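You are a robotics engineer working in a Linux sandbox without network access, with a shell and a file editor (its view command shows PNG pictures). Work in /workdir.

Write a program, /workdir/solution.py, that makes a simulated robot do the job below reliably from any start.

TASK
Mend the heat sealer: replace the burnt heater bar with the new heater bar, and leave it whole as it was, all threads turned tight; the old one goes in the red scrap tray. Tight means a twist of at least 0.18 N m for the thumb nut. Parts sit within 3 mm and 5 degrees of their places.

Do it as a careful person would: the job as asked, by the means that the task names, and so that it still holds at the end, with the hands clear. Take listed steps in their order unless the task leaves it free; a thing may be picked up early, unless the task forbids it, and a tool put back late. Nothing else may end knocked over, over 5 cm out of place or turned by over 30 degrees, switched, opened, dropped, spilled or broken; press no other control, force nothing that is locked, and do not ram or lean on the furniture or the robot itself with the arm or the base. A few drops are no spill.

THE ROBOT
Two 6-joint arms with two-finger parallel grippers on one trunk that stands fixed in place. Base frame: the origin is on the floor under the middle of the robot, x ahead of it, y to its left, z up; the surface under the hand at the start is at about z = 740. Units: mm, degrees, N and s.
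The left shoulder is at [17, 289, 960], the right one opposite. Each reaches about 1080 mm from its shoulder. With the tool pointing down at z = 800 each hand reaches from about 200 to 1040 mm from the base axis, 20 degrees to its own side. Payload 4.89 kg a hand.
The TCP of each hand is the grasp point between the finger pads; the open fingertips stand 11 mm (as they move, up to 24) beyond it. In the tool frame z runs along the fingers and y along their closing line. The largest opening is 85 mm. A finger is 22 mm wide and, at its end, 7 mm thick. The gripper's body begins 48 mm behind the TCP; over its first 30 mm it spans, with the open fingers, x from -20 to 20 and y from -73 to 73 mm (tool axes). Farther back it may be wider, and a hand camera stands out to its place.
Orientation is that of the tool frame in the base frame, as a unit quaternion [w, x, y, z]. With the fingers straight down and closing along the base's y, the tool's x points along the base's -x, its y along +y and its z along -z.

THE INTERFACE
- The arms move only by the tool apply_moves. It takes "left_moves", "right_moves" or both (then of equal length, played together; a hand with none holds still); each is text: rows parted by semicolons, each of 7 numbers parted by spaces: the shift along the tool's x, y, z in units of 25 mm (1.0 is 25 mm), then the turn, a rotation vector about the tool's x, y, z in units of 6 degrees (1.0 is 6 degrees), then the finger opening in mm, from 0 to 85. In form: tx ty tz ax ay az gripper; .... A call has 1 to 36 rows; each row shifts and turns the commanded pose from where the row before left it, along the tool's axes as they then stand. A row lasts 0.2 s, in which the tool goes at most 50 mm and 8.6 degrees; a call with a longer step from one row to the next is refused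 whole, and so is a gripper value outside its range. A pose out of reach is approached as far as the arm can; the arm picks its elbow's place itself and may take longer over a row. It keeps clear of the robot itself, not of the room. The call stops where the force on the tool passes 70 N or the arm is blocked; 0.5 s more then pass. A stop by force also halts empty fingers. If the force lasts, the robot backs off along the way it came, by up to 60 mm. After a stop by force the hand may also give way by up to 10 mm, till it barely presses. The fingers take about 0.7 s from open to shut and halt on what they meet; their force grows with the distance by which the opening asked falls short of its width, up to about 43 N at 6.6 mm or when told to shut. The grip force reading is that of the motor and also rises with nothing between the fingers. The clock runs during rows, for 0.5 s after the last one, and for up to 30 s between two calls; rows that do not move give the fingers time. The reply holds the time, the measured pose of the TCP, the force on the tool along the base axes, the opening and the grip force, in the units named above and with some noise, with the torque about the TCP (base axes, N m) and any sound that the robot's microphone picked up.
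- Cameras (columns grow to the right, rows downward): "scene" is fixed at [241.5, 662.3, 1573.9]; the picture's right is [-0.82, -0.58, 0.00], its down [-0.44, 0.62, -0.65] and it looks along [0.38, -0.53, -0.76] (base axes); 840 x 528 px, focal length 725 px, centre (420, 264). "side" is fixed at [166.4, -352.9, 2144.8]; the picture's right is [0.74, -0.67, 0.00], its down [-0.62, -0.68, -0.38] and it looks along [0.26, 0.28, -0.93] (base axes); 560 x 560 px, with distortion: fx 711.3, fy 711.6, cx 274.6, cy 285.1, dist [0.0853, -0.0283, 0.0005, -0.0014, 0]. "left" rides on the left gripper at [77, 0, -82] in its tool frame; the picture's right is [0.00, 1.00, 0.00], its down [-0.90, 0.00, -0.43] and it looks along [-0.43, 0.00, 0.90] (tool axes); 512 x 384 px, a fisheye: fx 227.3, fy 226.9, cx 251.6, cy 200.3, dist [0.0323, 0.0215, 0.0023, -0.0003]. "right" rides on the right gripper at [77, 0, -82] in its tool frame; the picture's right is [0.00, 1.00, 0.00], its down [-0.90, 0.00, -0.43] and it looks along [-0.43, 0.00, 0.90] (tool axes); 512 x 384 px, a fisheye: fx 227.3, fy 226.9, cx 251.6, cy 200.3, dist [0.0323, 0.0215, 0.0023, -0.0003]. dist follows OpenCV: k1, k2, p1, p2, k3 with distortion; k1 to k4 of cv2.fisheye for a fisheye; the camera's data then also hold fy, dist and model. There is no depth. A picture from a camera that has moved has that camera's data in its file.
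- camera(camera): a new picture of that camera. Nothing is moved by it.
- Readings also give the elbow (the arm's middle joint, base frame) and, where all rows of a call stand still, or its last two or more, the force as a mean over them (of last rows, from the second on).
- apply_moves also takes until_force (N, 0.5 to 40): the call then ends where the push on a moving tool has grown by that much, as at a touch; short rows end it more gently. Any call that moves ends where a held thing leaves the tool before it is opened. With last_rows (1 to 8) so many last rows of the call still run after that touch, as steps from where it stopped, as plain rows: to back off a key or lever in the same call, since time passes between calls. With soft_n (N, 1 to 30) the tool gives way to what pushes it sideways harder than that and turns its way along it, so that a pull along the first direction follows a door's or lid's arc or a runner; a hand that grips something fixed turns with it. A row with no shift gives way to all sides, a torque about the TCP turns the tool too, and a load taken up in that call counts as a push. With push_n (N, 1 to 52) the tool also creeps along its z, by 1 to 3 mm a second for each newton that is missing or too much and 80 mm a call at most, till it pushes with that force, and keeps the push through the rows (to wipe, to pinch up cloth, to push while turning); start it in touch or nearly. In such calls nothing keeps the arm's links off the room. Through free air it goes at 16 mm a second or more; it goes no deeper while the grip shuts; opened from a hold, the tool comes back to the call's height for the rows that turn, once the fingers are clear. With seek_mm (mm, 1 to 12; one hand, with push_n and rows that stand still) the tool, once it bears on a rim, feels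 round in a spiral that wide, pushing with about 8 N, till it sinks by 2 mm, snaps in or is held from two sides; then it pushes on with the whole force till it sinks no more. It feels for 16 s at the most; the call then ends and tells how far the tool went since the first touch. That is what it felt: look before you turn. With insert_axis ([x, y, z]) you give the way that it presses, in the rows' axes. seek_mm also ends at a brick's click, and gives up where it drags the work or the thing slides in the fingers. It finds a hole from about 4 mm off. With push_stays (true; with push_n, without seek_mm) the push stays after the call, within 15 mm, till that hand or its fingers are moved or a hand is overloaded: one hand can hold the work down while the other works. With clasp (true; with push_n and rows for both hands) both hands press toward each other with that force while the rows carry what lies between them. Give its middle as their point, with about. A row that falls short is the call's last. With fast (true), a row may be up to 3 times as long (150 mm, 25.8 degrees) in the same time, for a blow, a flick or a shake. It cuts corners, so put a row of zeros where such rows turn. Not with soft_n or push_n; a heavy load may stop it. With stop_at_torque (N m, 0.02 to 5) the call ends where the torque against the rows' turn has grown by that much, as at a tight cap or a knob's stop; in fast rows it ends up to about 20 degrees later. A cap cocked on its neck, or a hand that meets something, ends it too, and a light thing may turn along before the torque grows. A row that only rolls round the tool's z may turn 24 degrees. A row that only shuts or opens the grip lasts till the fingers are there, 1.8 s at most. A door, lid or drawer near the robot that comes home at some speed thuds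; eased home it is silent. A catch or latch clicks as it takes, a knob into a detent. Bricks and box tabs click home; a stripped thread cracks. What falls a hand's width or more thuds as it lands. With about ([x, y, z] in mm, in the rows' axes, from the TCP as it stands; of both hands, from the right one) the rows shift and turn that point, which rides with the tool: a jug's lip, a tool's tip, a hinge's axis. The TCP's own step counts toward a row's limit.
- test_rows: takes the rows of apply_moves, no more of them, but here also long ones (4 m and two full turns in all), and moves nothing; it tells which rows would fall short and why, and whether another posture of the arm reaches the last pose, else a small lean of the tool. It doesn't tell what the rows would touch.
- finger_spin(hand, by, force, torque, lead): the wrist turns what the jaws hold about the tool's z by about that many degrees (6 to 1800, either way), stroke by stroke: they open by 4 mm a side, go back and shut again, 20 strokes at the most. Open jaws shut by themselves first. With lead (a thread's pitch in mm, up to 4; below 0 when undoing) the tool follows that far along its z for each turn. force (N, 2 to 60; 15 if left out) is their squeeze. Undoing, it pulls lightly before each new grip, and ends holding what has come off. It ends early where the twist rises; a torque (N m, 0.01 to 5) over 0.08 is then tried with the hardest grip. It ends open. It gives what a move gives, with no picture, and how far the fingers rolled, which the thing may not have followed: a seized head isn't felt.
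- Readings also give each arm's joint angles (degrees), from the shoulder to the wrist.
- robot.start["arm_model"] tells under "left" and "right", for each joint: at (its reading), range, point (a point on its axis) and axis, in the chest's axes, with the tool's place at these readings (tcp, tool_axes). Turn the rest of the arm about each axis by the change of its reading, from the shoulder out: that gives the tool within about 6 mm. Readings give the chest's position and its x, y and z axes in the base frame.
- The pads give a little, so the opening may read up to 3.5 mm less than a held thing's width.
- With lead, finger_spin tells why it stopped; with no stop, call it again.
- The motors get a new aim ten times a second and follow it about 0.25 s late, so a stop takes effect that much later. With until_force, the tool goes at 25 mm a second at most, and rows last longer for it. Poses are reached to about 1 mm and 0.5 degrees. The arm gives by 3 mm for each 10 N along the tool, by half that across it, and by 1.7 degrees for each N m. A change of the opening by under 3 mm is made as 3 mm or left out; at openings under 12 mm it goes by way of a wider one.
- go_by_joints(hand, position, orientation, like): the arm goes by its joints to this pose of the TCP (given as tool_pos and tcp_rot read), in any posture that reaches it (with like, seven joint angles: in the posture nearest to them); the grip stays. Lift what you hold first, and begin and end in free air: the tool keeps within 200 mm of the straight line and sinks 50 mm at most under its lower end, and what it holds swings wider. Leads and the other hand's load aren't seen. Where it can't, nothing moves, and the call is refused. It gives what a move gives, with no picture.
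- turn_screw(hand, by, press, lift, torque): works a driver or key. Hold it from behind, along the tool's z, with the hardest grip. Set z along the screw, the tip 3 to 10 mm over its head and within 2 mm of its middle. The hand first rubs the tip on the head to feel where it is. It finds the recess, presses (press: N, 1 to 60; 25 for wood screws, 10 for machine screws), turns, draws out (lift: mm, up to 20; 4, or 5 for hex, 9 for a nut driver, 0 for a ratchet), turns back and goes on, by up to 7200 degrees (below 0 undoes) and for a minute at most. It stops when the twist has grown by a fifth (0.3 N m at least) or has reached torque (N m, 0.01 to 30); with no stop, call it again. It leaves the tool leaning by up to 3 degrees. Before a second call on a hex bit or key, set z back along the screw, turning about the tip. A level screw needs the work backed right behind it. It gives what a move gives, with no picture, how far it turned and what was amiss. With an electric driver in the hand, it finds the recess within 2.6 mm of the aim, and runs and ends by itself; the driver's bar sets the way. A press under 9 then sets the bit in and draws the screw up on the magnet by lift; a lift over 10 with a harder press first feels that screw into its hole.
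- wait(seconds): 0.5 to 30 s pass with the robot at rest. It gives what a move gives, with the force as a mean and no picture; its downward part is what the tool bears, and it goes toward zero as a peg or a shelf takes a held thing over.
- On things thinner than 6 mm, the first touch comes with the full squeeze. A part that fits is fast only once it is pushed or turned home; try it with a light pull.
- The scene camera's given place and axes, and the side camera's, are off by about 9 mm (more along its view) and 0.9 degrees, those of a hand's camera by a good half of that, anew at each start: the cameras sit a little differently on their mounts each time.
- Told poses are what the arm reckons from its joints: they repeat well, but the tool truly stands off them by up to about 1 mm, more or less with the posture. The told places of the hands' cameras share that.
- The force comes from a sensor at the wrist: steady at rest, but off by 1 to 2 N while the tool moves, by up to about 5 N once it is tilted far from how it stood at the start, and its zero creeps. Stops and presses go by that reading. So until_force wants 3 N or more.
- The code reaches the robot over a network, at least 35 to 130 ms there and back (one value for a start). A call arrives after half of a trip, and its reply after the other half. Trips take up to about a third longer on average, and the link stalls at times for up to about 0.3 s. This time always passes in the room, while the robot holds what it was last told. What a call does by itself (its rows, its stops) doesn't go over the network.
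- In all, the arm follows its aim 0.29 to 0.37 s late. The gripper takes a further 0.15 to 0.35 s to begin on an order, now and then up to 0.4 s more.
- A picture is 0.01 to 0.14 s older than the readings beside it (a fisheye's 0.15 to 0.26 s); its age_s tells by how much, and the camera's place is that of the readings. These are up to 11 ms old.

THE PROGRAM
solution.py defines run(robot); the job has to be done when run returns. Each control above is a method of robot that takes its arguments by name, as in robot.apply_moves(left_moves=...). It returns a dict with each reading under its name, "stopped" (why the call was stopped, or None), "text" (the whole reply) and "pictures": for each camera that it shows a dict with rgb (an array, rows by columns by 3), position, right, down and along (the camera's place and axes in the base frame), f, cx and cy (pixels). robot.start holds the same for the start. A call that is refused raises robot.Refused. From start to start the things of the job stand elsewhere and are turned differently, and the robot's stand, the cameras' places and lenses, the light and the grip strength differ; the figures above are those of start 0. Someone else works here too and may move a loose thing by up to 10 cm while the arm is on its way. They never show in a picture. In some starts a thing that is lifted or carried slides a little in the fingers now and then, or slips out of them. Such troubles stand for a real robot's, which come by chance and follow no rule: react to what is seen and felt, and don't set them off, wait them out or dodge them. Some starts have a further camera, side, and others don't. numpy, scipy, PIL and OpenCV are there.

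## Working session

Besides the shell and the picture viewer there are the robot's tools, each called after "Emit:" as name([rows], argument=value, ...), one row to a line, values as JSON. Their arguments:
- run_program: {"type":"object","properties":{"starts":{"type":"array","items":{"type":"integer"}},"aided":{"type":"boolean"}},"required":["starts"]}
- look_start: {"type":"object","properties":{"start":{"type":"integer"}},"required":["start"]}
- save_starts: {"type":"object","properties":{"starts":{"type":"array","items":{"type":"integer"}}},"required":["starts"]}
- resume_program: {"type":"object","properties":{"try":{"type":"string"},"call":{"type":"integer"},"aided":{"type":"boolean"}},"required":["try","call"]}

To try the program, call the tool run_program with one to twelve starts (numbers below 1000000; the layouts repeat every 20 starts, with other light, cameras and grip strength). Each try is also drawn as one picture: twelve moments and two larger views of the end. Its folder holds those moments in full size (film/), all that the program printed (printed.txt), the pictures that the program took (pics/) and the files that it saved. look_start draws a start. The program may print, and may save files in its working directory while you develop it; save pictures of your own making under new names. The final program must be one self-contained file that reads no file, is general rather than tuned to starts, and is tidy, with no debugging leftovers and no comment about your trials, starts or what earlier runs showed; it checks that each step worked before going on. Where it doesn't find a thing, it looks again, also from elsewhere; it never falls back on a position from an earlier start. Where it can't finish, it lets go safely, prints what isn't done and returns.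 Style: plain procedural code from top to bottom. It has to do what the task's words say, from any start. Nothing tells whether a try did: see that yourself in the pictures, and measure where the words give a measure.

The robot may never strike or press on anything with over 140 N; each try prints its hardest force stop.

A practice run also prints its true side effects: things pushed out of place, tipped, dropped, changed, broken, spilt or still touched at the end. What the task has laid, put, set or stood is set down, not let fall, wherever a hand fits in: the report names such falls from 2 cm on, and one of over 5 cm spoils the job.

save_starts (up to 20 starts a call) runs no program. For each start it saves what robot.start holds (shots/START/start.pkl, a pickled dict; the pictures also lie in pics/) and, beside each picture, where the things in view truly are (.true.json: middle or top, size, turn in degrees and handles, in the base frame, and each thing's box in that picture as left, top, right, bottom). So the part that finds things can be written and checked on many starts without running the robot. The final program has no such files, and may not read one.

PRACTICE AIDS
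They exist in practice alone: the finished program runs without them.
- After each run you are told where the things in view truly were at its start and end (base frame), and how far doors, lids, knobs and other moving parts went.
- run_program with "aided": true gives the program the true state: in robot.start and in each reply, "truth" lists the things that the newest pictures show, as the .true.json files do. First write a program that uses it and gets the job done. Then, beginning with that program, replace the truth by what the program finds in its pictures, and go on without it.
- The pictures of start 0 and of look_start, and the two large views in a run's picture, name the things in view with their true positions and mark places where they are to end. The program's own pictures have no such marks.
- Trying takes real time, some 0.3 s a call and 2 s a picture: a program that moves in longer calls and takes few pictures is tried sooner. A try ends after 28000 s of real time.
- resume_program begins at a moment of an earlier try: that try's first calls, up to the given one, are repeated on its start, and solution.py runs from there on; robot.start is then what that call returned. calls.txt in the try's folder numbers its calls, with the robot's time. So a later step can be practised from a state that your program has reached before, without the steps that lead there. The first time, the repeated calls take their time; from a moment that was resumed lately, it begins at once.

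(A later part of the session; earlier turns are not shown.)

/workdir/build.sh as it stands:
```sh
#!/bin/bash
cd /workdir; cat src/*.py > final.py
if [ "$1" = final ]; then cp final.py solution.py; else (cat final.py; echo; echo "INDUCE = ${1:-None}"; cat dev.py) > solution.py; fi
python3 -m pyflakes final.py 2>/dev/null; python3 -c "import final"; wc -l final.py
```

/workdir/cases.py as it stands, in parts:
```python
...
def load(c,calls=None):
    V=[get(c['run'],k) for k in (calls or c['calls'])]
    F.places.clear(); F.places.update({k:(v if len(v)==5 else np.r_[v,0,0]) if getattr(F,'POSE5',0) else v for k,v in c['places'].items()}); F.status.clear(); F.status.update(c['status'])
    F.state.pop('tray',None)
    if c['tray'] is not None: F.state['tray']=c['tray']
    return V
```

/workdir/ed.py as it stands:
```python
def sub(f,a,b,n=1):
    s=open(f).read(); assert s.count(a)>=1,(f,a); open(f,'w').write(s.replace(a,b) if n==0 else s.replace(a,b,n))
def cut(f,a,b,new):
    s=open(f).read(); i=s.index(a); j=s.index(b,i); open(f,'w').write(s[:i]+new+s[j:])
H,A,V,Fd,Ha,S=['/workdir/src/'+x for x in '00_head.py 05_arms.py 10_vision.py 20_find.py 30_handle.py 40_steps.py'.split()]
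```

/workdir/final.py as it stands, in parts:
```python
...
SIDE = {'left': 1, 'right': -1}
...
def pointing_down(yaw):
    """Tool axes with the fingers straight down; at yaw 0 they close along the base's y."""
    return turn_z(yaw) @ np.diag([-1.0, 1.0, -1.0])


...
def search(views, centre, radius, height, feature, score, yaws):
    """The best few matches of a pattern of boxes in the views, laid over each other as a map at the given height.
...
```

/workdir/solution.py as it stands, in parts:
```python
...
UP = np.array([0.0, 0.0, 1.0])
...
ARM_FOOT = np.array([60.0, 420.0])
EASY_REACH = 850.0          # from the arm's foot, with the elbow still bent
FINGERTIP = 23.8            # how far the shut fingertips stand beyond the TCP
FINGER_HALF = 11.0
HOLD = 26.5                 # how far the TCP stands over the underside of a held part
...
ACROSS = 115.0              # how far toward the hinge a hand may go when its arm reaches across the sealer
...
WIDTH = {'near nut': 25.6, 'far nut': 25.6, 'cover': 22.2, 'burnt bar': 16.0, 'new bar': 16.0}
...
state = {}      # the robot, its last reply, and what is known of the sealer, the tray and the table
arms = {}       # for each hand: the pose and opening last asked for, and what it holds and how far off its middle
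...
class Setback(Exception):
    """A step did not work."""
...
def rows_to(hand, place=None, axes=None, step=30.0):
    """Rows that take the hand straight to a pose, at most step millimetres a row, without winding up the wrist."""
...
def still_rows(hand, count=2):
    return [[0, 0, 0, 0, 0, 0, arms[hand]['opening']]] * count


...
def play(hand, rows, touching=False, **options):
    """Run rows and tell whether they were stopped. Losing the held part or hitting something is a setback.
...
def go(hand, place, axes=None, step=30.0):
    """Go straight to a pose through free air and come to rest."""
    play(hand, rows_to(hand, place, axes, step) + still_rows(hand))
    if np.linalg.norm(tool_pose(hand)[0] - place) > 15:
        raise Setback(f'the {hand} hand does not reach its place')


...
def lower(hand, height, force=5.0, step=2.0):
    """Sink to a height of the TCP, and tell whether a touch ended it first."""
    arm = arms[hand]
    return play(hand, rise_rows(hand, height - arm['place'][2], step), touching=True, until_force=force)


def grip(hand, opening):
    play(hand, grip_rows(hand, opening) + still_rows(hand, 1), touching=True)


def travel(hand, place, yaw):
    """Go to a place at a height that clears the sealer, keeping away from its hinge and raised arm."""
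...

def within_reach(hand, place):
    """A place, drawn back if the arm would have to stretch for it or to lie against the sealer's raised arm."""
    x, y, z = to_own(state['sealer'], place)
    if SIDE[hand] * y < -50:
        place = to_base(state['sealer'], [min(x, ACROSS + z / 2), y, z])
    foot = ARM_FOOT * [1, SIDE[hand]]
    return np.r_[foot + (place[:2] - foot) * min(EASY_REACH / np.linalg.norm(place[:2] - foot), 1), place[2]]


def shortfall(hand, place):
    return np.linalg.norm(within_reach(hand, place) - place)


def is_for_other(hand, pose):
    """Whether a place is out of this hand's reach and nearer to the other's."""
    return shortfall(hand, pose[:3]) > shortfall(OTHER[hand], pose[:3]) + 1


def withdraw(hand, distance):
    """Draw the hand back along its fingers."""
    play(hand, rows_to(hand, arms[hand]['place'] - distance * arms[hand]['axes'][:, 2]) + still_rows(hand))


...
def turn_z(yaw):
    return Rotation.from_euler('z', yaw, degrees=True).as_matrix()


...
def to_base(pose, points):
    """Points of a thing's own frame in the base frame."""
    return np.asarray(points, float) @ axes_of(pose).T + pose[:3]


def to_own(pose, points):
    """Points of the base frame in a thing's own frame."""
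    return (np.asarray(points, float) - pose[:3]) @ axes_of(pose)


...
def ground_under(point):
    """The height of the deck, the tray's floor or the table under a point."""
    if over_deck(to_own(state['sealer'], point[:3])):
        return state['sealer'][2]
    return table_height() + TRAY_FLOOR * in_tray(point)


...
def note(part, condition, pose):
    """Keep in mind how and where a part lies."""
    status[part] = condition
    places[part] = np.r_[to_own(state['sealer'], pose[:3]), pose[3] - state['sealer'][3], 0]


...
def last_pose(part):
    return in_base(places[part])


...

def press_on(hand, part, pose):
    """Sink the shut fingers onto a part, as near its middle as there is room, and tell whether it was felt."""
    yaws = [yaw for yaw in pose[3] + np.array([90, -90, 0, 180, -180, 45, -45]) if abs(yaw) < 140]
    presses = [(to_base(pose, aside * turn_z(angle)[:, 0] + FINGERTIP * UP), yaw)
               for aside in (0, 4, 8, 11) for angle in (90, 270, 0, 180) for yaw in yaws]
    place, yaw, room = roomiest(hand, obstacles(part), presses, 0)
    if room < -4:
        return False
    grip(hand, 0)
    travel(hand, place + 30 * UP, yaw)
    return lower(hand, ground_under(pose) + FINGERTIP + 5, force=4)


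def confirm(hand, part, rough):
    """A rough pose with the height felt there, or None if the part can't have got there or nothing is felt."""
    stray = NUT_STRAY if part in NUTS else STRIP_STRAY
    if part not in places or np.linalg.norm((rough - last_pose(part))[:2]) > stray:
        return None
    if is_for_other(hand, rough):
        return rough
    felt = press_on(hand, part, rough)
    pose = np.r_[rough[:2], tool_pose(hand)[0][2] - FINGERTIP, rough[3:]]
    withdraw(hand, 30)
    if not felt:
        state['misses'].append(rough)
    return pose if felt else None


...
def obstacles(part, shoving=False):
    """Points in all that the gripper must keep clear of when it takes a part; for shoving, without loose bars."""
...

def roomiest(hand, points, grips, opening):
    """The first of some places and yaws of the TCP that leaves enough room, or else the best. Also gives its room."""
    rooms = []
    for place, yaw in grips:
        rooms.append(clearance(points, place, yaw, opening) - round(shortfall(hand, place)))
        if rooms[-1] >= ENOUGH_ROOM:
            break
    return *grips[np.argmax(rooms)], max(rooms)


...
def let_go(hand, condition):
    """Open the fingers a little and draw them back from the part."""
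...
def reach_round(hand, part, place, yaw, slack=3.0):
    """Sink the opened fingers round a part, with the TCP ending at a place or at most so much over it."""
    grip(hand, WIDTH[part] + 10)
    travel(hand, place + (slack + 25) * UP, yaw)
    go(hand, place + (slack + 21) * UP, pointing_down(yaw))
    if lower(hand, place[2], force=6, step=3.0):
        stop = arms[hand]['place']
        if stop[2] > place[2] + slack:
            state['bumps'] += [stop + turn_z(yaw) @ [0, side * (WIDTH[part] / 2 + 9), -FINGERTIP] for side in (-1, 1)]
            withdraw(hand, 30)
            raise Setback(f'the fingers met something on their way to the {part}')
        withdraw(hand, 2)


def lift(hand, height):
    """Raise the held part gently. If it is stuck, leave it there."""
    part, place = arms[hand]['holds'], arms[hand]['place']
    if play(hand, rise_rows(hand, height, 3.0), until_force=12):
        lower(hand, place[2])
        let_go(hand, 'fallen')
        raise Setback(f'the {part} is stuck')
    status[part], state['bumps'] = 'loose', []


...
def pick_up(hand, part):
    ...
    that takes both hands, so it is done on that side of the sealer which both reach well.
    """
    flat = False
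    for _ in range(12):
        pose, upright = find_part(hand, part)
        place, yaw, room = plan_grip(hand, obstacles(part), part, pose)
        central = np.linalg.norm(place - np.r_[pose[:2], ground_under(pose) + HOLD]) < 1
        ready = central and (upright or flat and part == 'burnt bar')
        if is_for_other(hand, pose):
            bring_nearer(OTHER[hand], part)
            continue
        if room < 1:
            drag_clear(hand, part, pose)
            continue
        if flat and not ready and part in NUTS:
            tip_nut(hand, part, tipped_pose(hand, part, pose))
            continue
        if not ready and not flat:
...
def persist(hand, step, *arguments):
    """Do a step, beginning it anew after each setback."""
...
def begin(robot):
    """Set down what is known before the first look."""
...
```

View /workdir/runs/026_start103/film.png

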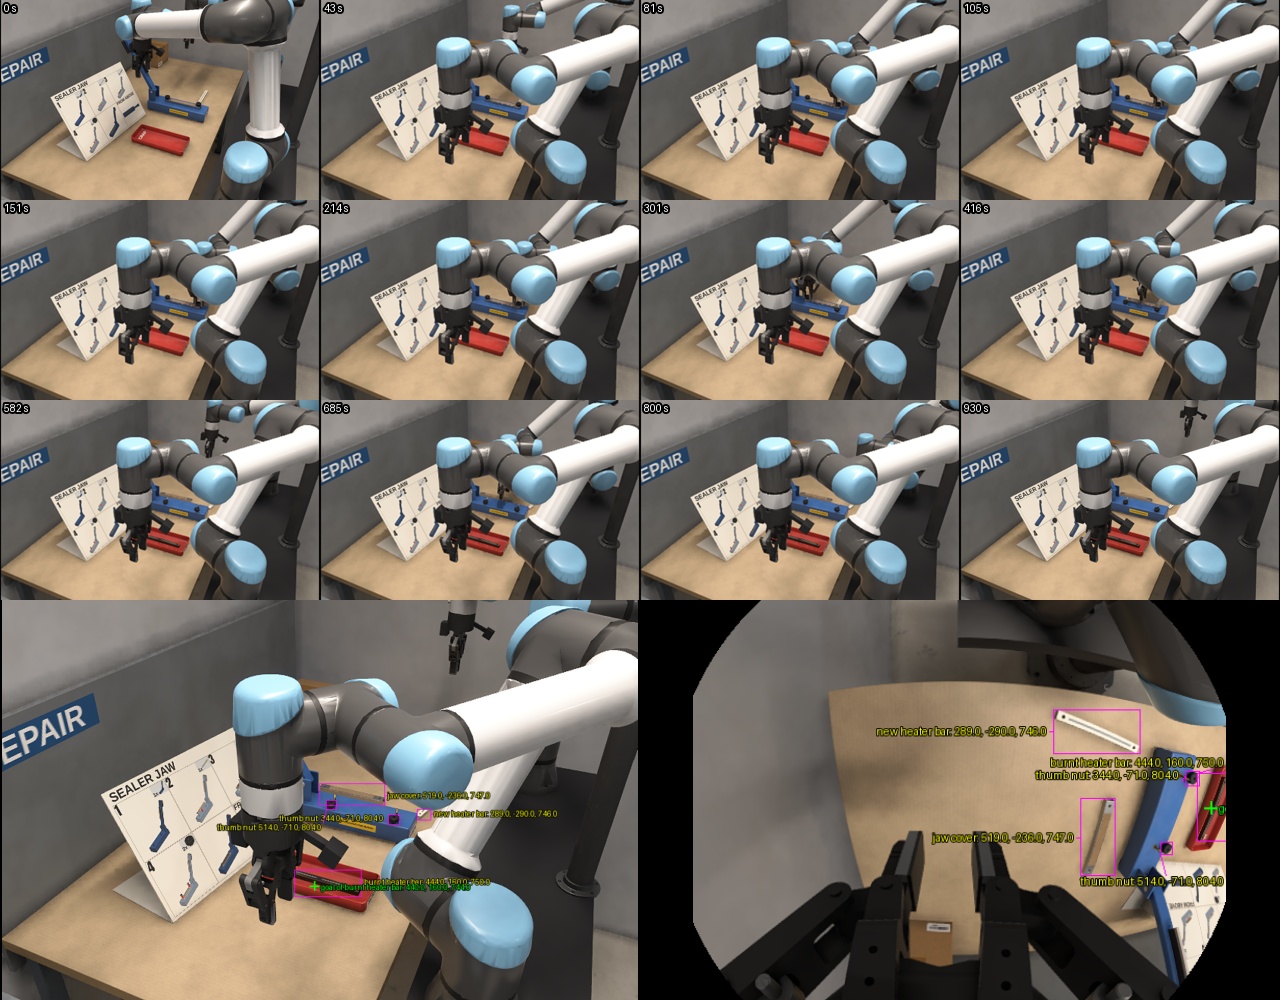

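```bash
cd /workdir && ls runs/026_start103 runs/026_start103/pics | head -80 | tr '\n' ' '; echo; sed -n '262,285p' runs/026_start103/calls.txt | cut -c1-170
```

```text
runs/026_start103: calls.txt film film.png pics printed.txt solution.py  runs/026_start103/pics: 000_left.json 000_left.png 000_right.json 000_right.png 000_scene.json 000_scene.png 000_side.json 000_side.png 005_right.json 005_right.png 008_right.json 008_right.png 010_right.json 010_right.png 013_right.json 013_right.png 015_right.json 015_right.png 025_right.json 025_right.png 027_right.json 027_right.png 030_right.json 030_right.png 034_right.json 034_right.png 038_right.json 038_right.png 137_right.json 137_right.png 219_right.json 219_right.png 222_right.json 222_right.png 239_left.json 239_left.png 241_left.json 241_left.png 243_left.json 243_left.png 245_left.json 245_left.png 247_left.json 247_left.png 251_left.json 251_left.png 254_left.json 254_left.png 257_left.json 257_left.png 272_left.json 272_left.png 275_left.json 275_left.png 280_right.json 280_right.png 283_right.json 283_right.png 286_right.json 286_right.png 296_right.json 296_right.png 299_right.json 299_right.png 302_right.json 302_right.png 305_right.json 305_right.png 307_right.json 307_right.png 309_right.json 
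262 576.3 s camera
263 578.7 s apply_moves
264 578.9 s camera
265 582.1 s apply_moves
266 586.7 s apply_moves
267 586.9 s camera
268 589.3 s apply_moves
269 591.1 s apply_moves
270 592.1 s apply_moves
271 594.9 s apply_moves
272 596.7 s apply_moves
273 598.3 s apply_moves
274 600.0 s apply_moves
275 604.0 s apply_moves
276 604.2 s camera
277 606.0 s apply_moves
278 609.9 s apply_moves
279 610.0 s camera
280 611.6 s apply_moves
281 615.5 s apply_moves
282 615.6 s camera
283 617.3 s apply_moves
284 620.7 s apply_moves
285 620.9 s camera
```

```bash
cd /workdir && ./build.sh
```

```text
1607 final.py
```

Emit:
run_program(starts=[103], aided=true)

```text
start 103: the program ran to its end; ended at 1793 s after 775 calls; force stops 0; side effects: none; picture: runs/027_start103/film.png
truly, at the start (base frame, mm): new heater bar middle [375.0, -281.0, 746.0], turned 180.0 degrees; jaw cover middle [430.0, -100.0, 803.0], turned -90.0 degrees; thumb nut middle [345.0, -100.0, 818.0], turned -90.0 degrees; thumb nut middle [515.0, -100.0, 818.0], turned -90.0 degrees; red scrap tray top [440.0, 160.0, 744.0], turned -90.0 degrees; heat sealer arm middle [676.0, -100.0, 986.0], turned to 120.0 degrees (shut 0.0, open 120.0); leaflet middle [728.0, 181.0, 873.0], turned -99.0 degrees; red scrap tray middle [440.0, 160.0, 755.0], turned -90.0 degrees; returned heat sealer middle [458.0, -100.0, 801.0], turned -90.0 degrees
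truly, at the end (base frame, mm): new heater bar middle [428.0, -100.0, 802.0], turned -90.0 degrees; jaw cover middle [429.0, -101.0, 803.0], turned -90.0 degrees; thumb nut middle [344.0, -101.0, 818.0], turned -22.0 degrees; thumb nut middle [514.0, -100.0, 818.0], turned -164.0 degrees; burnt heater bar middle [443.0, 163.0, 750.0], turned -90.0 degrees; red scrap tray top [440.0, 160.0, 744.0], turned -90.0 degrees
truly, parts that move: heat sealer arm turns from 0 (shut) to 120 (open) degrees: 120 at the start, 120 to 120 on the way, 120 at the end
Setback: the cover slipped out of the fingers.
Setback: the cover slipped out of the fingers.
Setback: the cover slipped out of the fingers.
Setback: the burnt bar slipped out of the fingers.
Setback: the cover slipped out of the fingers.
The sealer is mended.
time 1793.1 calls 775
```

```bash
cd /workdir && ./build.sh && cat >> solution.py <<'E'

def _run(robot):
    begin.__globals__['first_guesses'] = lambda p: [np.array([430., -100.])]
    begin(robot)
    state['calibrated'] = ['left']; state['sealer'] = np.array([430., -100, 796, 0, 0])
    arms['right']['opening'] = 45
    persist('right', bring_in)
    note('cover', 'laid aside', np.array([519., -236, 754, 0, 0])); note('new bar', 'loose', np.array([289., -290, 752, 77, 0]))
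    note('near nut', 'laid aside', np.array([344., -71, 813, 0, 0])); note('far nut', 'laid aside', np.array([514., -71, 813, 0, 0]))
    note('burnt bar', 'scrapped', np.array([444., 160, 756, 0, 0]))
    globals()['ATTEMPTS'] = 2
    persist('right', fit_strip, 'new bar')
E
```

```text
1607 final.py
```

Emit:
resume_program(try="026_start103", call=443, aided=true)

```text
start 103: the program crashed; ended at 930 s after 0 calls; force stops 0; side effects: none; picture: runs/028_start103/film.png
truly, at the start (base frame, mm): new heater bar middle [375.0, -281.0, 746.0], turned 180.0 degrees; jaw cover middle [430.0, -100.0, 803.0], turned -90.0 degrees; thumb nut middle [345.0, -100.0, 818.0], turned -90.0 degrees; thumb nut middle [515.0, -100.0, 818.0], turned -90.0 degrees; red scrap tray top [440.0, 160.0, 744.0], turned -90.0 degrees; heat sealer arm middle [676.0, -100.0, 986.0], turned to 120.0 degrees (shut 0.0, open 120.0); leaflet middle [728.0, 181.0, 873.0], turned -99.0 degrees; red scrap tray middle [440.0, 160.0, 755.0], turned -90.0 degrees; returned heat sealer middle [458.0, -100.0, 801.0], turned -90.0 degrees
truly, at the end (base frame, mm): new heater bar middle [289.0, -290.0, 746.0], turned 167.0 degrees; jaw cover middle [519.0, -236.0, 747.0], turned -90.0 degrees; thumb nut middle [344.0, -71.0, 804.0], turned 90.0 degrees; thumb nut middle [514.0, -71.0, 804.0], turned -89.0 degrees; burnt heater bar middle [444.0, 160.0, 750.0], turned -90.0 degrees; red scrap tray top [440.0, 160.0, 744.0], turned -90.0 degrees
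truly, parts that move: heat sealer arm turns from 0 (shut) to 120 (open) degrees: 120 at the start, 120 to 120 on the way, 120 at the end
Traceback (most recent call last):
  File "solution.py", line 1672, in run
    global RNG; RNG = np.random.default_rng(int(abs(robot.start['right_tool_pos'][0] * 10)) + int(robot.start['pictures']['scene']['rgb'][::50, ::50].sum()) + (INDUCE or {}).get('seed', 0))
                                                                                                  ~~~~~~~~~~~~~~~~~~~~~~~^^^^^^^^^
KeyError: 'scene'
```

```bash
cd /workdir && sed -i "s/ + int(robot.start\['pictures'\]\['scene'\]\['rgb'\]\[::50, ::50\].sum())/ + sum(int(p['rgb'][::50, ::50].sum()) for p in robot.start['pictures'].values())/" dev.py solution.py && grep -c "pictures'\].values" dev.py solution.py
```

```text
dev.py:1
solution.py:1
```

Emit:
resume_program(try="026_start103", call=443, aided=true)

```text
start 103: the program ran to its end; ended at 1022 s after 47 calls; force stops 0; side effects: none; picture: runs/029_start103/film.png
truly, at the start (base frame, mm): new heater bar middle [375.0, -281.0, 746.0], turned 180.0 degrees; jaw cover middle [430.0, -100.0, 803.0], turned -90.0 degrees; thumb nut middle [345.0, -100.0, 818.0], turned -90.0 degrees; thumb nut middle [515.0, -100.0, 818.0], turned -90.0 degrees; red scrap tray top [440.0, 160.0, 744.0], turned -90.0 degrees; heat sealer arm middle [676.0, -100.0, 986.0], turned to 120.0 degrees (shut 0.0, open 120.0); leaflet middle [728.0, 181.0, 873.0], turned -99.0 degrees; red scrap tray middle [440.0, 160.0, 755.0], turned -90.0 degrees; returned heat sealer middle [458.0, -100.0, 801.0], turned -90.0 degrees
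truly, at the end (base frame, mm): new heater bar middle [289.0, -290.0, 746.0], turned 167.0 degrees; jaw cover middle [519.0, -236.0, 747.0], turned -90.0 degrees; thumb nut middle [344.0, -71.0, 804.0], turned 90.0 degrees; thumb nut middle [514.0, -71.0, 804.0], turned -89.0 degrees; burnt heater bar middle [444.0, 160.0, 750.0], turned -90.0 degrees; red scrap tray top [440.0, 160.0, 744.0], turned -90.0 degrees; returned heat sealer middle [457.0, -100.0, 801.0], turned -90.0 degrees
truly, parts that move: heat sealer arm turns from 0 (shut) to 120 (open) degrees: 120 at the start, 120 to 120 on the way, 120 at the end
Setback: the fingers did not close on the new bar.
Setback: the fingers did not close on the new bar.
Traceback (most recent call last):
  File "solution.py", line 1673, in run
    try: _run(_Robot(robot))
         ~~~~^^^^^^^^^^^^^^^
  File "solution.py", line 1688, in _run
    persist('right', fit_strip, 'new bar')
    ~~~~~~~^^^^^^^^^^^^^^^^^^^^^^^^^^^^^^^
  File "solution.py", line 1562, in persist
    raise Setback(f'{ATTEMPTS} attempts failed')
<run_path>.Setback: 2 attempts failed

time 1021.5 calls 47
```

```bash
cd /workdir && ./lg.sh 029_start103 12 36 all | grep " r n\|spot_part" | cut -c1-230
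```

```text
[12] r n15 [428.7, -279.4, 1016.9] e [-0.8 1. 0.9] yaw-0.0 F [-0.4, 0.8, -0.4] T [-0.1, -0, 0] w 84.8
[14] r n2 [429.2, -280.1, 1016.8] e [ 0.5 -0.7 -0.1] yaw-0.0 F [-0.6, 0.5, 0.1] T [-0, -0, 0] w 44.9
[15] r n20 [289.3, -291.7, 830.5] e [ 0.3 -1.7 0.5] yaw77.1 F [0.5, -0.1, 0.3] T [0, 0, 0] w 44.9
[16] spot_part -> ([ 287.8 -290.3 752. 76.5 0. ], True)
[17] r n2 [289.3, -291.7, 830.5] e [0. 0. 0.] yaw77.1 F [0.4, 0, 0.5] T [0, 0, 0] w 26.0
[18] r n7 [287.7, -289.6, 804.5] e [-0.1 0.8 10. ] yaw76.6 F [0.1, 0.5, 0.4] T [-0, 0, 0] w 26.0
[19] r n3 [287.9, -289.6, 804.1] e [ 0.1 0.8 13.6] yaw76.6 F [0.2, 0.4, 0.6] T [-0, 0, 0] w 26.0
[20] r n11 {uf: 6} [287.9, -289.6, 804.1] e [ 0.1 0.4 37.6] yaw76.6 F [0.4, 0.4, 0.7] T [-0, 0, 0] w 26.0
[21] r n2 [287.9, -289.6, 804.1] e [0. 0. 0.] yaw76.6 F [0.3, 0.1, 0.4] T [-0, 0, 0] w 0.0
[22] r n2 [287.9, -289.6, 804.1] e [0. 0. 0.] yaw76.6 F [0.5, -0.2, 0.1] T [0, 0, 0] w 26.0
[23] r n2 [287.9, -289.6, 804.1] e [0. 0. 0.] yaw76.6 F [0.3, 0.4, 0.7] T [-0, 0, 0] w 44.9
[24] r n16 [420.9, -100.7, 862.2] e [-0.3 -0.3 0.2] yaw-0.0 F [0, -0.6, 0.7] T [0, 0, 0] w 44.9
[26] r n2 [420.9, -100.7, 862.2] e [0. 0. 0.] yaw-0.0 F [0.2, -0.4, 0.6] T [0, 0, 0] w 84.8
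[27] r n15 [429.6, -280.2, 1015.9] e [ 0.2 0.2 -0.1] yaw0.1 F [0.3, 0.2, 0.1] T [-0, 0, -0] w 84.8
[29] r n2 [429.6, -280.1, 1015.9] e [0. 0.1 0. ] yaw0.1 F [0.4, 0.2, 0.4] T [-0, 0, 0] w 44.9
[30] r n15 [420.8, -100.5, 861.8] e [-0.4 -0.1 -0.2] yaw-0.0 F [0.4, 0.1, 1] T [-0, 0, 0] w 44.9
[32] r n2 [420.8, -100.5, 861.9] e [0. 0. 0.1] yaw-0.0 F [0.4, 0.5, 1.1] T [-0, 0, 0] w 84.8
[33] r n13 [298.8, -190, 976] e [0.9 0.4 0. ] yaw-0.0 F [0.2, 0.4, 0] T [-0, 0, 0] w 84.8
[35] r n8 [297.8, -290.5, 976] e [-0.2 -0.1 0. ] yaw0.1 F [-0.1, 0.1, 0.2] T [0, 0, 0] w 84.8
```

```bash
cd /workdir && cp final.py solution.py && cat >> solution.py <<'E'

import pickle
def run(robot):
    globals()['first_guesses'] = lambda p: []
    begin(robot)
    out = {}
    for hand in SIDE:
        home = dict(arms[hand])
        for x in (230, 260, 290, 320, 350):
            for y in range(-500, 301, 50):
                for yaw in (-120, -90, -60, -30, 0, 30, 60, 90, 120):
                    arms[hand] = dict(home)
                    Y, W = y * -SIDE[hand], yaw * -SIDE[hand]
                    def one(place, axes):
                        arm = arms[hand]
                        row = [*((np.array(place) - arm['place']) @ arm['axes'] / 25), *(Rotation.from_matrix(arm['axes'].T @ axes).as_rotvec(degrees=True) / 6), 45]
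                        arm.update(place=np.array(place, float), axes=axes); return row
                    ax = pointing_down(W)
                    rows = [one([450, Y, 900], ax), one([x, Y, 862], ax)] + [one([x, Y, z], ax) for z in (830, 800, 780, 766)]
                    if hand == 'left' and (y % 100 or yaw % 60): continue
                    r = robot.test_rows(**{hand + '_moves': '; '.join(' '.join('%.4f' % v for v in row) for row in rows)})
                    out[hand, x, y, yaw] = r['text']
    pickle.dump(out, open('reach.pkl', 'wb'))
    print(r.keys()); print(out['right', 290, -300, 60]); print(out['right', 260, 200, 0])
E
```

```text
(no output)
```

Emit:
resume_program(try="026_start103", call=443, aided=true)

```text
start 103: the program ran to its end; ended at 1074 s after 990 calls; force stops 0; side effects: none; picture: runs/030_start103/film.png
truly, at the start (base frame, mm): new heater bar middle [375.0, -281.0, 746.0], turned 180.0 degrees; jaw cover middle [430.0, -100.0, 803.0], turned -90.0 degrees; thumb nut middle [345.0, -100.0, 818.0], turned -90.0 degrees; thumb nut middle [515.0, -100.0, 818.0], turned -90.0 degrees; red scrap tray top [440.0, 160.0, 744.0], turned -90.0 degrees; heat sealer arm middle [676.0, -100.0, 986.0], turned to 120.0 degrees (shut 0.0, open 120.0); leaflet middle [728.0, 181.0, 873.0], turned -99.0 degrees; red scrap tray middle [440.0, 160.0, 755.0], turned -90.0 degrees; returned heat sealer middle [458.0, -100.0, 801.0], turned -90.0 degrees
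truly, at the end (base frame, mm): new heater bar middle [289.0, -290.0, 746.0], turned 167.0 degrees; jaw cover middle [519.0, -236.0, 747.0], turned -90.0 degrees; thumb nut middle [344.0, -71.0, 804.0], turned 90.0 degrees; thumb nut middle [514.0, -71.0, 804.0], turned -89.0 degrees; burnt heater bar middle [444.0, 160.0, 750.0], turned -90.0 degrees; red scrap tray top [440.0, 160.0, 744.0], turned -90.0 degrees
truly, parts that move: heat sealer arm turns from 0 (shut) to 120 (open) degrees: 120 at the start, 120 to 120 on the way, 120 at the end
dict_keys(['stopped', 'text', 'every row is in reach', 'truth', 'pictures'])
right hand would fall short: row 4, 5, 6 (row 4: the arm would meet the robot's body; short by 10.0 mm and 0.0 degrees; no clear posture reaches the last pose from here; it does with the tool turned by [-8.0, -13.0, 0.0] degrees about the base axes)
every row is in reach
```

```bash
cd /workdir && python3 - <<'E'
import pickle,re,collections
o=pickle.load(open('runs/030_start103/reach.pkl','rb'))
def f(t):
    if t.startswith('every'): return '.'
    return re.search(r'row (\d)',t)[1]
print('cols: yaw -120..120; digit = first short row (1 approach,2 z862,3 830,4 800,5 780,6 766)')
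for y in range(-500,301,50):
    print('%5d'%y,'  '.join(''.join(f(o['right',x,y,w]) for w in range(-120,121,30)) for x in (230,260,290,320,350)),' | ',
      ' '.join(''.join(f(o['left',x,y,w]) for w in range(-120,121,60)) for x in (230,260,290,320,350)) if y%100==0 else '')
print(collections.Counter(re.sub(r'[-\d.]+','#',t.split('(')[-1])[:150] for t in o.values()).most_common(6))
E
```

```text
cols: yaw -120..120; digit = first short row (1 approach,2 z862,3 830,4 800,5 780,6 766)
 -500 222222222  332333332  444444444  666666666  .........  |  22222 32332 44444 66666 .....
 -450 222222222  222222222  333333333  444444444  .........  |  
 -400 222222222  222222222  333333333  444444444  .........  |  22222 22222 33333 44444 .....
 -350 222222222  333223333  333333333  555555555  .........  |  
 -300 333223333  333333333  444444444  .........  .........  |  33233 33333 44444 ..... .....
 -250 333333333  444444444  .........  .........  .........  |  
 -200 .........  .........  .........  .........  .........  |  ..... ..... ..... ..... .....
 -150 .........  .........  .........  .........  .........  |  
 -100 .........  .........  .........  .........  .........  |  ..... ..... ..... ..... .....
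  -50 .........  .........  .........  .........  .........  |  
    0 .........  .........  .........  .........  .........  |  ..... ..... ..... ..... .....
   50 .........  .........  .........  .........  .........  |  
  100 2........  .........  .........  .........  .........  |  2.... ..... ..... ..... .....
  150 2........  2........  .........  .........  .........  |  
  200 2222.....  2.22.....  2........  .........  .........  |  22..2 22... 2.... ..... .....
  250 222222222  222222232  2.222....  2..2.....  .........  |  
  300 222222222  222222222  222222222  2..22....  2........  |  22222 22222 22222 2.2.. 2....
[('every row is in reach', 655), ("row #: the arm would meet the robot's body; short by # mm and # degrees; another posture of the arm reaches the last pose)", 136), ("row #: the arm would meet the robot's body; short by # mm and # degrees; no clear posture reaches the last pose from here; it does with the tool turne", 104), ('row #: the arm would meet the other arm; short by # mm and # degrees; no clear posture reaches the last pose from here; it does with the tool turned b', 39), ('row #: the arm would meet the other arm; short by # mm and # degrees; another posture of the arm reaches the last pose)', 27), ('# is at the shoulder); short by # mm and # degrees; no clear posture reaches the last pose from here; it does with the tool turned by [#, #, #] degree', 18)]
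```

```bash
cd /workdir && cat > e5.py <<'E'
from ed import *
cut(H,"EASY_REACH","FINGERTIP =",'''LEAST_REACH, EASY_REACH = 290.0, 850.0            # from the arm's foot, with the hand upright and the elbow bent
FOOT_GAP = 345.0            # how far a hand keeps from the other arm's foot
WRIST, MOST_LEAN = 250.0, 90.0                    # how far the wrist stands over the TCP, and may stand beside it
''')
cut(A,"def within_reach(","def shortfall(",'''def within_reach(hand, place):
    """A place, shifted if the arm would have to stretch for it, or would meet the robot or the sealer's raised arm."""
    x, y, z = to_own(state['sealer'], place)
    if SIDE[hand] * y < -50:
        place = to_base(state['sealer'], [min(x, ACROSS + z / 2), y, z])
    for side, least, most in ((-SIDE[hand], FOOT_GAP, np.inf), (SIDE[hand], LEAST_REACH, EASY_REACH)):
        ray = np.r_[place[:2] - ARM_FOOT * [1, side], 0]
        place = place + ray * (np.clip(np.linalg.norm(ray), least, most) / np.linalg.norm(ray) - 1)
    return place


''')
cut(Fd,"def press_on(","def confirm(",'''def press_on(hand, part, pose):
    """Sink the shut fingers onto a part, as near its middle as there is room, and tell whether it was felt.

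    Where the upright hand can't get, it leans, so that the wrist stays within reach.
    """
    yaws = [yaw for yaw in pose[3] + np.array([90, -90, 0, 180, -180, 45, -45]) if abs(yaw) < 140]
    presses = [(to_base(pose, aside * turn_z(angle)[:, 0] + FINGERTIP * UP), yaw)
               for aside in (0, 4, 8, 11) for angle in (90, 270, 0, 180) for yaw in yaws]
    place, yaw, room = roomiest(hand, obstacles(part), presses, 0, MOST_LEAN)
    if room < -4:
        return False
    upright = within_reach(hand, place)
    axes = Rotation.from_rotvec(np.cross(UP, upright - place) / WRIST).as_matrix() @ pointing_down(yaw)
    grip(hand, 0)
    travel(hand, upright + 30 * UP, yaw)
    go(hand, place - FINGERTIP * (UP + axes[:, 2]) + 25 * UP, axes)
    return lower(hand, ground_under(pose) + FINGERTIP + 5, force=4)


''')
sub(Ha,'''def roomiest(hand, points, grips, opening):
    """The first of some places and yaws of the TCP that leaves enough room, or else the best. Also gives its room."""
''','''def roomiest(hand, points, grips, opening, lean=0.0):
    """The first of some places and yaws of the TCP that leaves enough room, or else the best. Also gives its room.

    What a place lies out of reach, beyond the allowed lean, counts against its room.
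    """
''')
sub(Ha,"- round(shortfall(hand, place)))","- max(round(shortfall(hand, place)) - lean, 0))")
sub(Ha,'''        if is_for_other(hand, pose):
            bring_nearer''','''        if room < 1 and is_for_other(hand, pose):
            bring_nearer''')
cut(Ha,"    if lower(hand, place[2], force=6, step=3.0):\n        stop","def lift(",'''    touched = lower(hand, place[2], force=6, step=3.0)
    stop = arms[hand]['place']
    if stop[2] > place[2] + slack:
        state['bumps'] += [stop + turn_z(yaw) @ [0, side * (WIDTH[part] / 2 + 9), -FINGERTIP] for side in (-1, 1)]
        withdraw(hand, 30)
        raise Setback(f'the fingers did not get down round the {part}')
    if touched:
        withdraw(hand, 2)


''')
E
python3 e5.py; cat > exp_near.py <<'E'

def _run(robot):
    begin.__globals__['first_guesses'] = lambda p: [np.array([430., -100.])]
    begin(robot)
    state['calibrated'] = ['left']; state['sealer'] = np.array([430., -100, 796, 0, 0])
    arms['right']['opening'] = 45
    persist('right', bring_in)
    note('cover', 'laid aside', np.array([519., -236, 754, 0, 0])); note('new bar', 'loose', np.array([289., -290, 752, 77, 0]))
    note('near nut', 'laid aside', np.array([344., -71, 813, 0, 0])); note('far nut', 'laid aside', np.array([514., -71, 813, 0, 0]))
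    note('burnt bar', 'scrapped', np.array([444., 160, 756, 0, 0]))
    globals()['ATTEMPTS'] = 3
    h = 'right'
    persist(h, find_free_places, 'new bar', -130)
    for x, y, yaw in [(275, -350, 100), (262, -420, 90), (270, -300, -60), (265, -480, 80)]:
        persist(h, pick_up, 'new bar'); print('picked', CALLS[0])
        place = np.array([x, y, 740. + HOLD]); up = within_reach(h, place)
        travel(h, up + 30 * UP, yaw); lower(h, place[2] - 2, step=3); let_go(h, 'loose')
        pose = last_pose('new bar'); press_on(h, 'new bar', pose)
        lean = Rotation.from_rotvec(np.cross(UP, up - place) * 1.2 / WRIST).as_matrix() @ arms[h]['axes']
        withdraw(h, 8); go(h, pose[:3] - FINGERTIP * lean[:, 2] + 10 * UP, lean); lower(h, 765, force=4)
        play(h, still_rows(h, 4) + rows_to(h, arms[h]['place'] + place - up, step=5.0), push_n=7); withdraw(h, 40)
        play(h, rows_to(h, up + 90 * UP, pointing_down(yaw)) + still_rows(h))
        note('new bar', 'loose', np.array([x, y, 752, yaw, 0]))
    persist(h, fit_strip, 'new bar')
E
./build.sh && cat exp_near.py >> solution.py
```

```text
1621 final.py
```

Emit:
resume_program(try="026_start103", call=443, aided=true)

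```text
start 103: the program ran to its end; ended at 1742 s after 327 calls; force stops 0; side effects: none; picture: runs/031_start103/film.png
truly, at the start (base frame, mm): new heater bar middle [375.0, -281.0, 746.0], turned 180.0 degrees; jaw cover middle [430.0, -100.0, 803.0], turned -90.0 degrees; thumb nut middle [345.0, -100.0, 818.0], turned -90.0 degrees; thumb nut middle [515.0, -100.0, 818.0], turned -90.0 degrees; red scrap tray top [440.0, 160.0, 744.0], turned -90.0 degrees; heat sealer arm middle [676.0, -100.0, 986.0], turned to 120.0 degrees (shut 0.0, open 120.0); leaflet middle [728.0, 181.0, 873.0], turned -99.0 degrees; red scrap tray middle [440.0, 160.0, 755.0], turned -90.0 degrees; returned heat sealer middle [458.0, -100.0, 801.0], turned -90.0 degrees
truly, at the end (base frame, mm): new heater bar middle [430.0, -100.0, 802.0], turned -90.0 degrees; jaw cover middle [519.0, -236.0, 747.0], turned -90.0 degrees; thumb nut middle [344.0, -71.0, 804.0], turned 90.0 degrees; thumb nut middle [514.0, -71.0, 804.0], turned -89.0 degrees; burnt heater bar middle [444.0, 160.0, 750.0], turned -90.0 degrees; red scrap tray top [440.0, 160.0, 744.0], turned -90.0 degrees; returned heat sealer middle [457.0, -100.0, 801.0], turned -90.0 degrees; heat sealer arm middle [676.0, -100.0, 986.0], turned to 120.0 degrees (shut 0.0, open 120.0); red scrap tray middle [440.0, 160.0, 755.0], turned -90.0 degrees; leaflet middle [728.0, 181.0, 873.0], turned -99.0 degrees
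truly, parts that move: heat sealer arm turns from 0 (shut) to 120 (open) degrees: 120 at the start, 120 to 120 on the way, 120 at the end
picked 39
picked 98
picked 157
picked 206
Setback: the new bar slipped out of the fingers.
time 1741.3 calls 327
```

```bash
cd /workdir && ./lg.sh 031_start103 14 327 | grep "cam \|drag\|push_n\|lay_aside\|uf: 12" | cut -c1-130 | head -50
```

```text
[25] r n24 {uf: 12} [301.1, -231.9, 836] yaw76.6 F [-0.2, 0.7, -0.4] w 16.0
[25] >> lay_aside (right, ([428.3 27.8 740. ], [368.3 31.4 740. ], [488.3 32.2 740. ]))
[33] cam new[428, 29, 746]y91.0 t0
[39] r n3 {uf: 12} [427.6, 29.6, 774.1] yaw1.0 F [-0.3, 1.1, -0.6] w 16.0
[51] r n17 {push_n: 7} [281.1, -347.6, 777.2] yaw10.3 F [0.4, 0.4, 0] w 0.0
[56] cam new[294, -342, 746]y-165.0 t0
[66] >> drag_clear (right, new bar, [ 293.7 -342.4 752. -74.9 0. ])
[66] plan_drag (right, new bar, [ 293.7 -342.4 752. -74.9 0. ]) -> [38.6 10.3 0. ]
[71] r n12 {push_n: 7} [335, -332, 776.1] yaw15.2 F [-2.9, -1.2, 10.3] w 0.0
[75] cam new[330, -333, 746]y-161.0 t0
[84] r n24 {uf: 12} [349.8, -390, 835.9] yaw-70.6 F [0, 0.5, -0.7] w 16.0
[84] >> lay_aside (right, ([428.3 27.8 740. ], [368.3 31.4 740. ], [488.3 32.2 740. ]))
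[92] cam new[427, 28, 746]y-90.0 t0
[98] r n3 {uf: 12} [426.7, 28, 774.4] yaw0.8 F [0.2, 0.4, -0.3] w 16.0
[110] r n22 {push_n: 7} [272.6, -420.2, 778.2] yaw0.1 F [0.4, 0.7, -0.5] w 0.0
[115] cam new[272, -414, 746]y-22.0 t0
[125] >> drag_clear (right, new bar, [ 270.1 -414.2 752. 68.5 0. ])
[125] plan_drag (right, new bar, [ 270.1 -414.2 752. 68.5 0. ]) -> [54.4 8.1 0. ]
[130] r n16 {push_n: 7} [331.4, -407, 776.2] yaw-20.1 F [-3.9, -0.7, 17.7] w 0.0
[134] cam new[321, -406, 746]y-21.0 t0
[143] r n24 {uf: 12} [340.3, -349.9, 836] yaw69.4 F [-0.4, 0.7, -0.9] w 16.0
[143] >> lay_aside (right, ([428.3 27.8 740. ], [368.3 31.4 740. ], [488.3 32.2 740. ]))
[151] cam new[428, 29, 746]y-89.0 t0
[157] r n3 {uf: 12} [428.1, 28.5, 774.4] yaw0.9 F [-0.1, 0.5, -0.5] w 16.0
[169] r n14 {push_n: 7} [276.3, -297.2, 777.5] yaw30.4 F [0.7, 1.1, 0.7] w 0.0
[174] cam new[274, -300, 746]y-146.0 t0
[174] >> drag_clear (right, new bar, [ 273.3 -300.4 752. -55.7 0. ])
[174] plan_drag (right, new bar, [ 273.3 -300.4 752. -55.7 0. ]) -> [39.8 2.9 0. ]
[179] r n12 {push_n: 7} [317.3, -294.5, 776.1] yaw34.1 F [-3.1, -0.5, 11.4] w 0.0
[183] cam new[312, -297, 746]y-146.0 t0
[192] r n24 {uf: 12} [345.5, -346.6, 836.3] yaw-55.5 F [-0.6, 0.4, -0.5] w 16.0
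[192] >> lay_aside (right, ([428.3 27.8 740. ], [368.3 31.4 740. ], [488.3 32.2 740. ]))
[200] cam new[430, 29, 746]y-90.0 t0
[206] r n3 {uf: 12} [429.8, 28.9, 774.3] yaw0.3 F [-0.5, 0.7, -0.7] w 16.0
[218] r n20 {push_n: 7} [275.4, -484.3, 777.4] yaw-10.3 F [0.6, 0.1, 0.1] w 0.0
[223] cam new[268, -485, 746]y-2.0 t0
[236] >> drag_clear (right, new bar, [ 265.8 -485.3 752. -91.0 0. ])
[236] plan_drag (right, new bar, [ 265.8 -485.3 752. -91.0 0. ]) -> [ 47.1 -28.3 -0. ]
[241] r n16 {push_n: 7} [316.1, -514.7, 765.8] yaw-1.9 F [-0.8, -0.4, 0.8] w 0.0
[245] cam new[276, -499, 746]y-3.0 t0
[255] >> drag_clear (right, new bar, [ 274.0 -499.7 752. 87.3 0. ])
[255] plan_drag (right, new bar, [ 274.0 -499.7 752. 87.3 0. ]) -> [ 20.6 -39.9 0. ]
[260] r n13 {push_n: 7} [299.7, -540.5, 776.9] yaw-3.1 F [-0.6, 3.1, 9.8] w 0.0
[264] cam new[294, -538, 746]y-3.0 t0
[273] r n24 {uf: 12} [289.9, -598.5, 794.8] yaw86.9 F [-1.1, 0.3, 0.2] w 0.0 STOP11
[301] r n24 {uf: 12} [289.1, -597.9, 835.7] yaw87.6 F [-0.8, 0.1, -0.1] w 16.0
[301] >> lay_aside (right, ([428.3 27.8 740. ], [368.2 31.4 740. ], [488.2 32.2 740. ]))
[309] cam new[431, 28, 746]y-90.0 t0
[315] r n3 {uf: 12} [431.1, 28.3, 774] yaw0.8 F [-0.1, -0.2, -0.1] w 16.0
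[317] cam new[422, -100, 841]y-90.0 t0
```

```bash
cd /workdir && ./build.sh && rm -rf src_v3 && cp -r src src_v3
```

```text
1621 final.py
```

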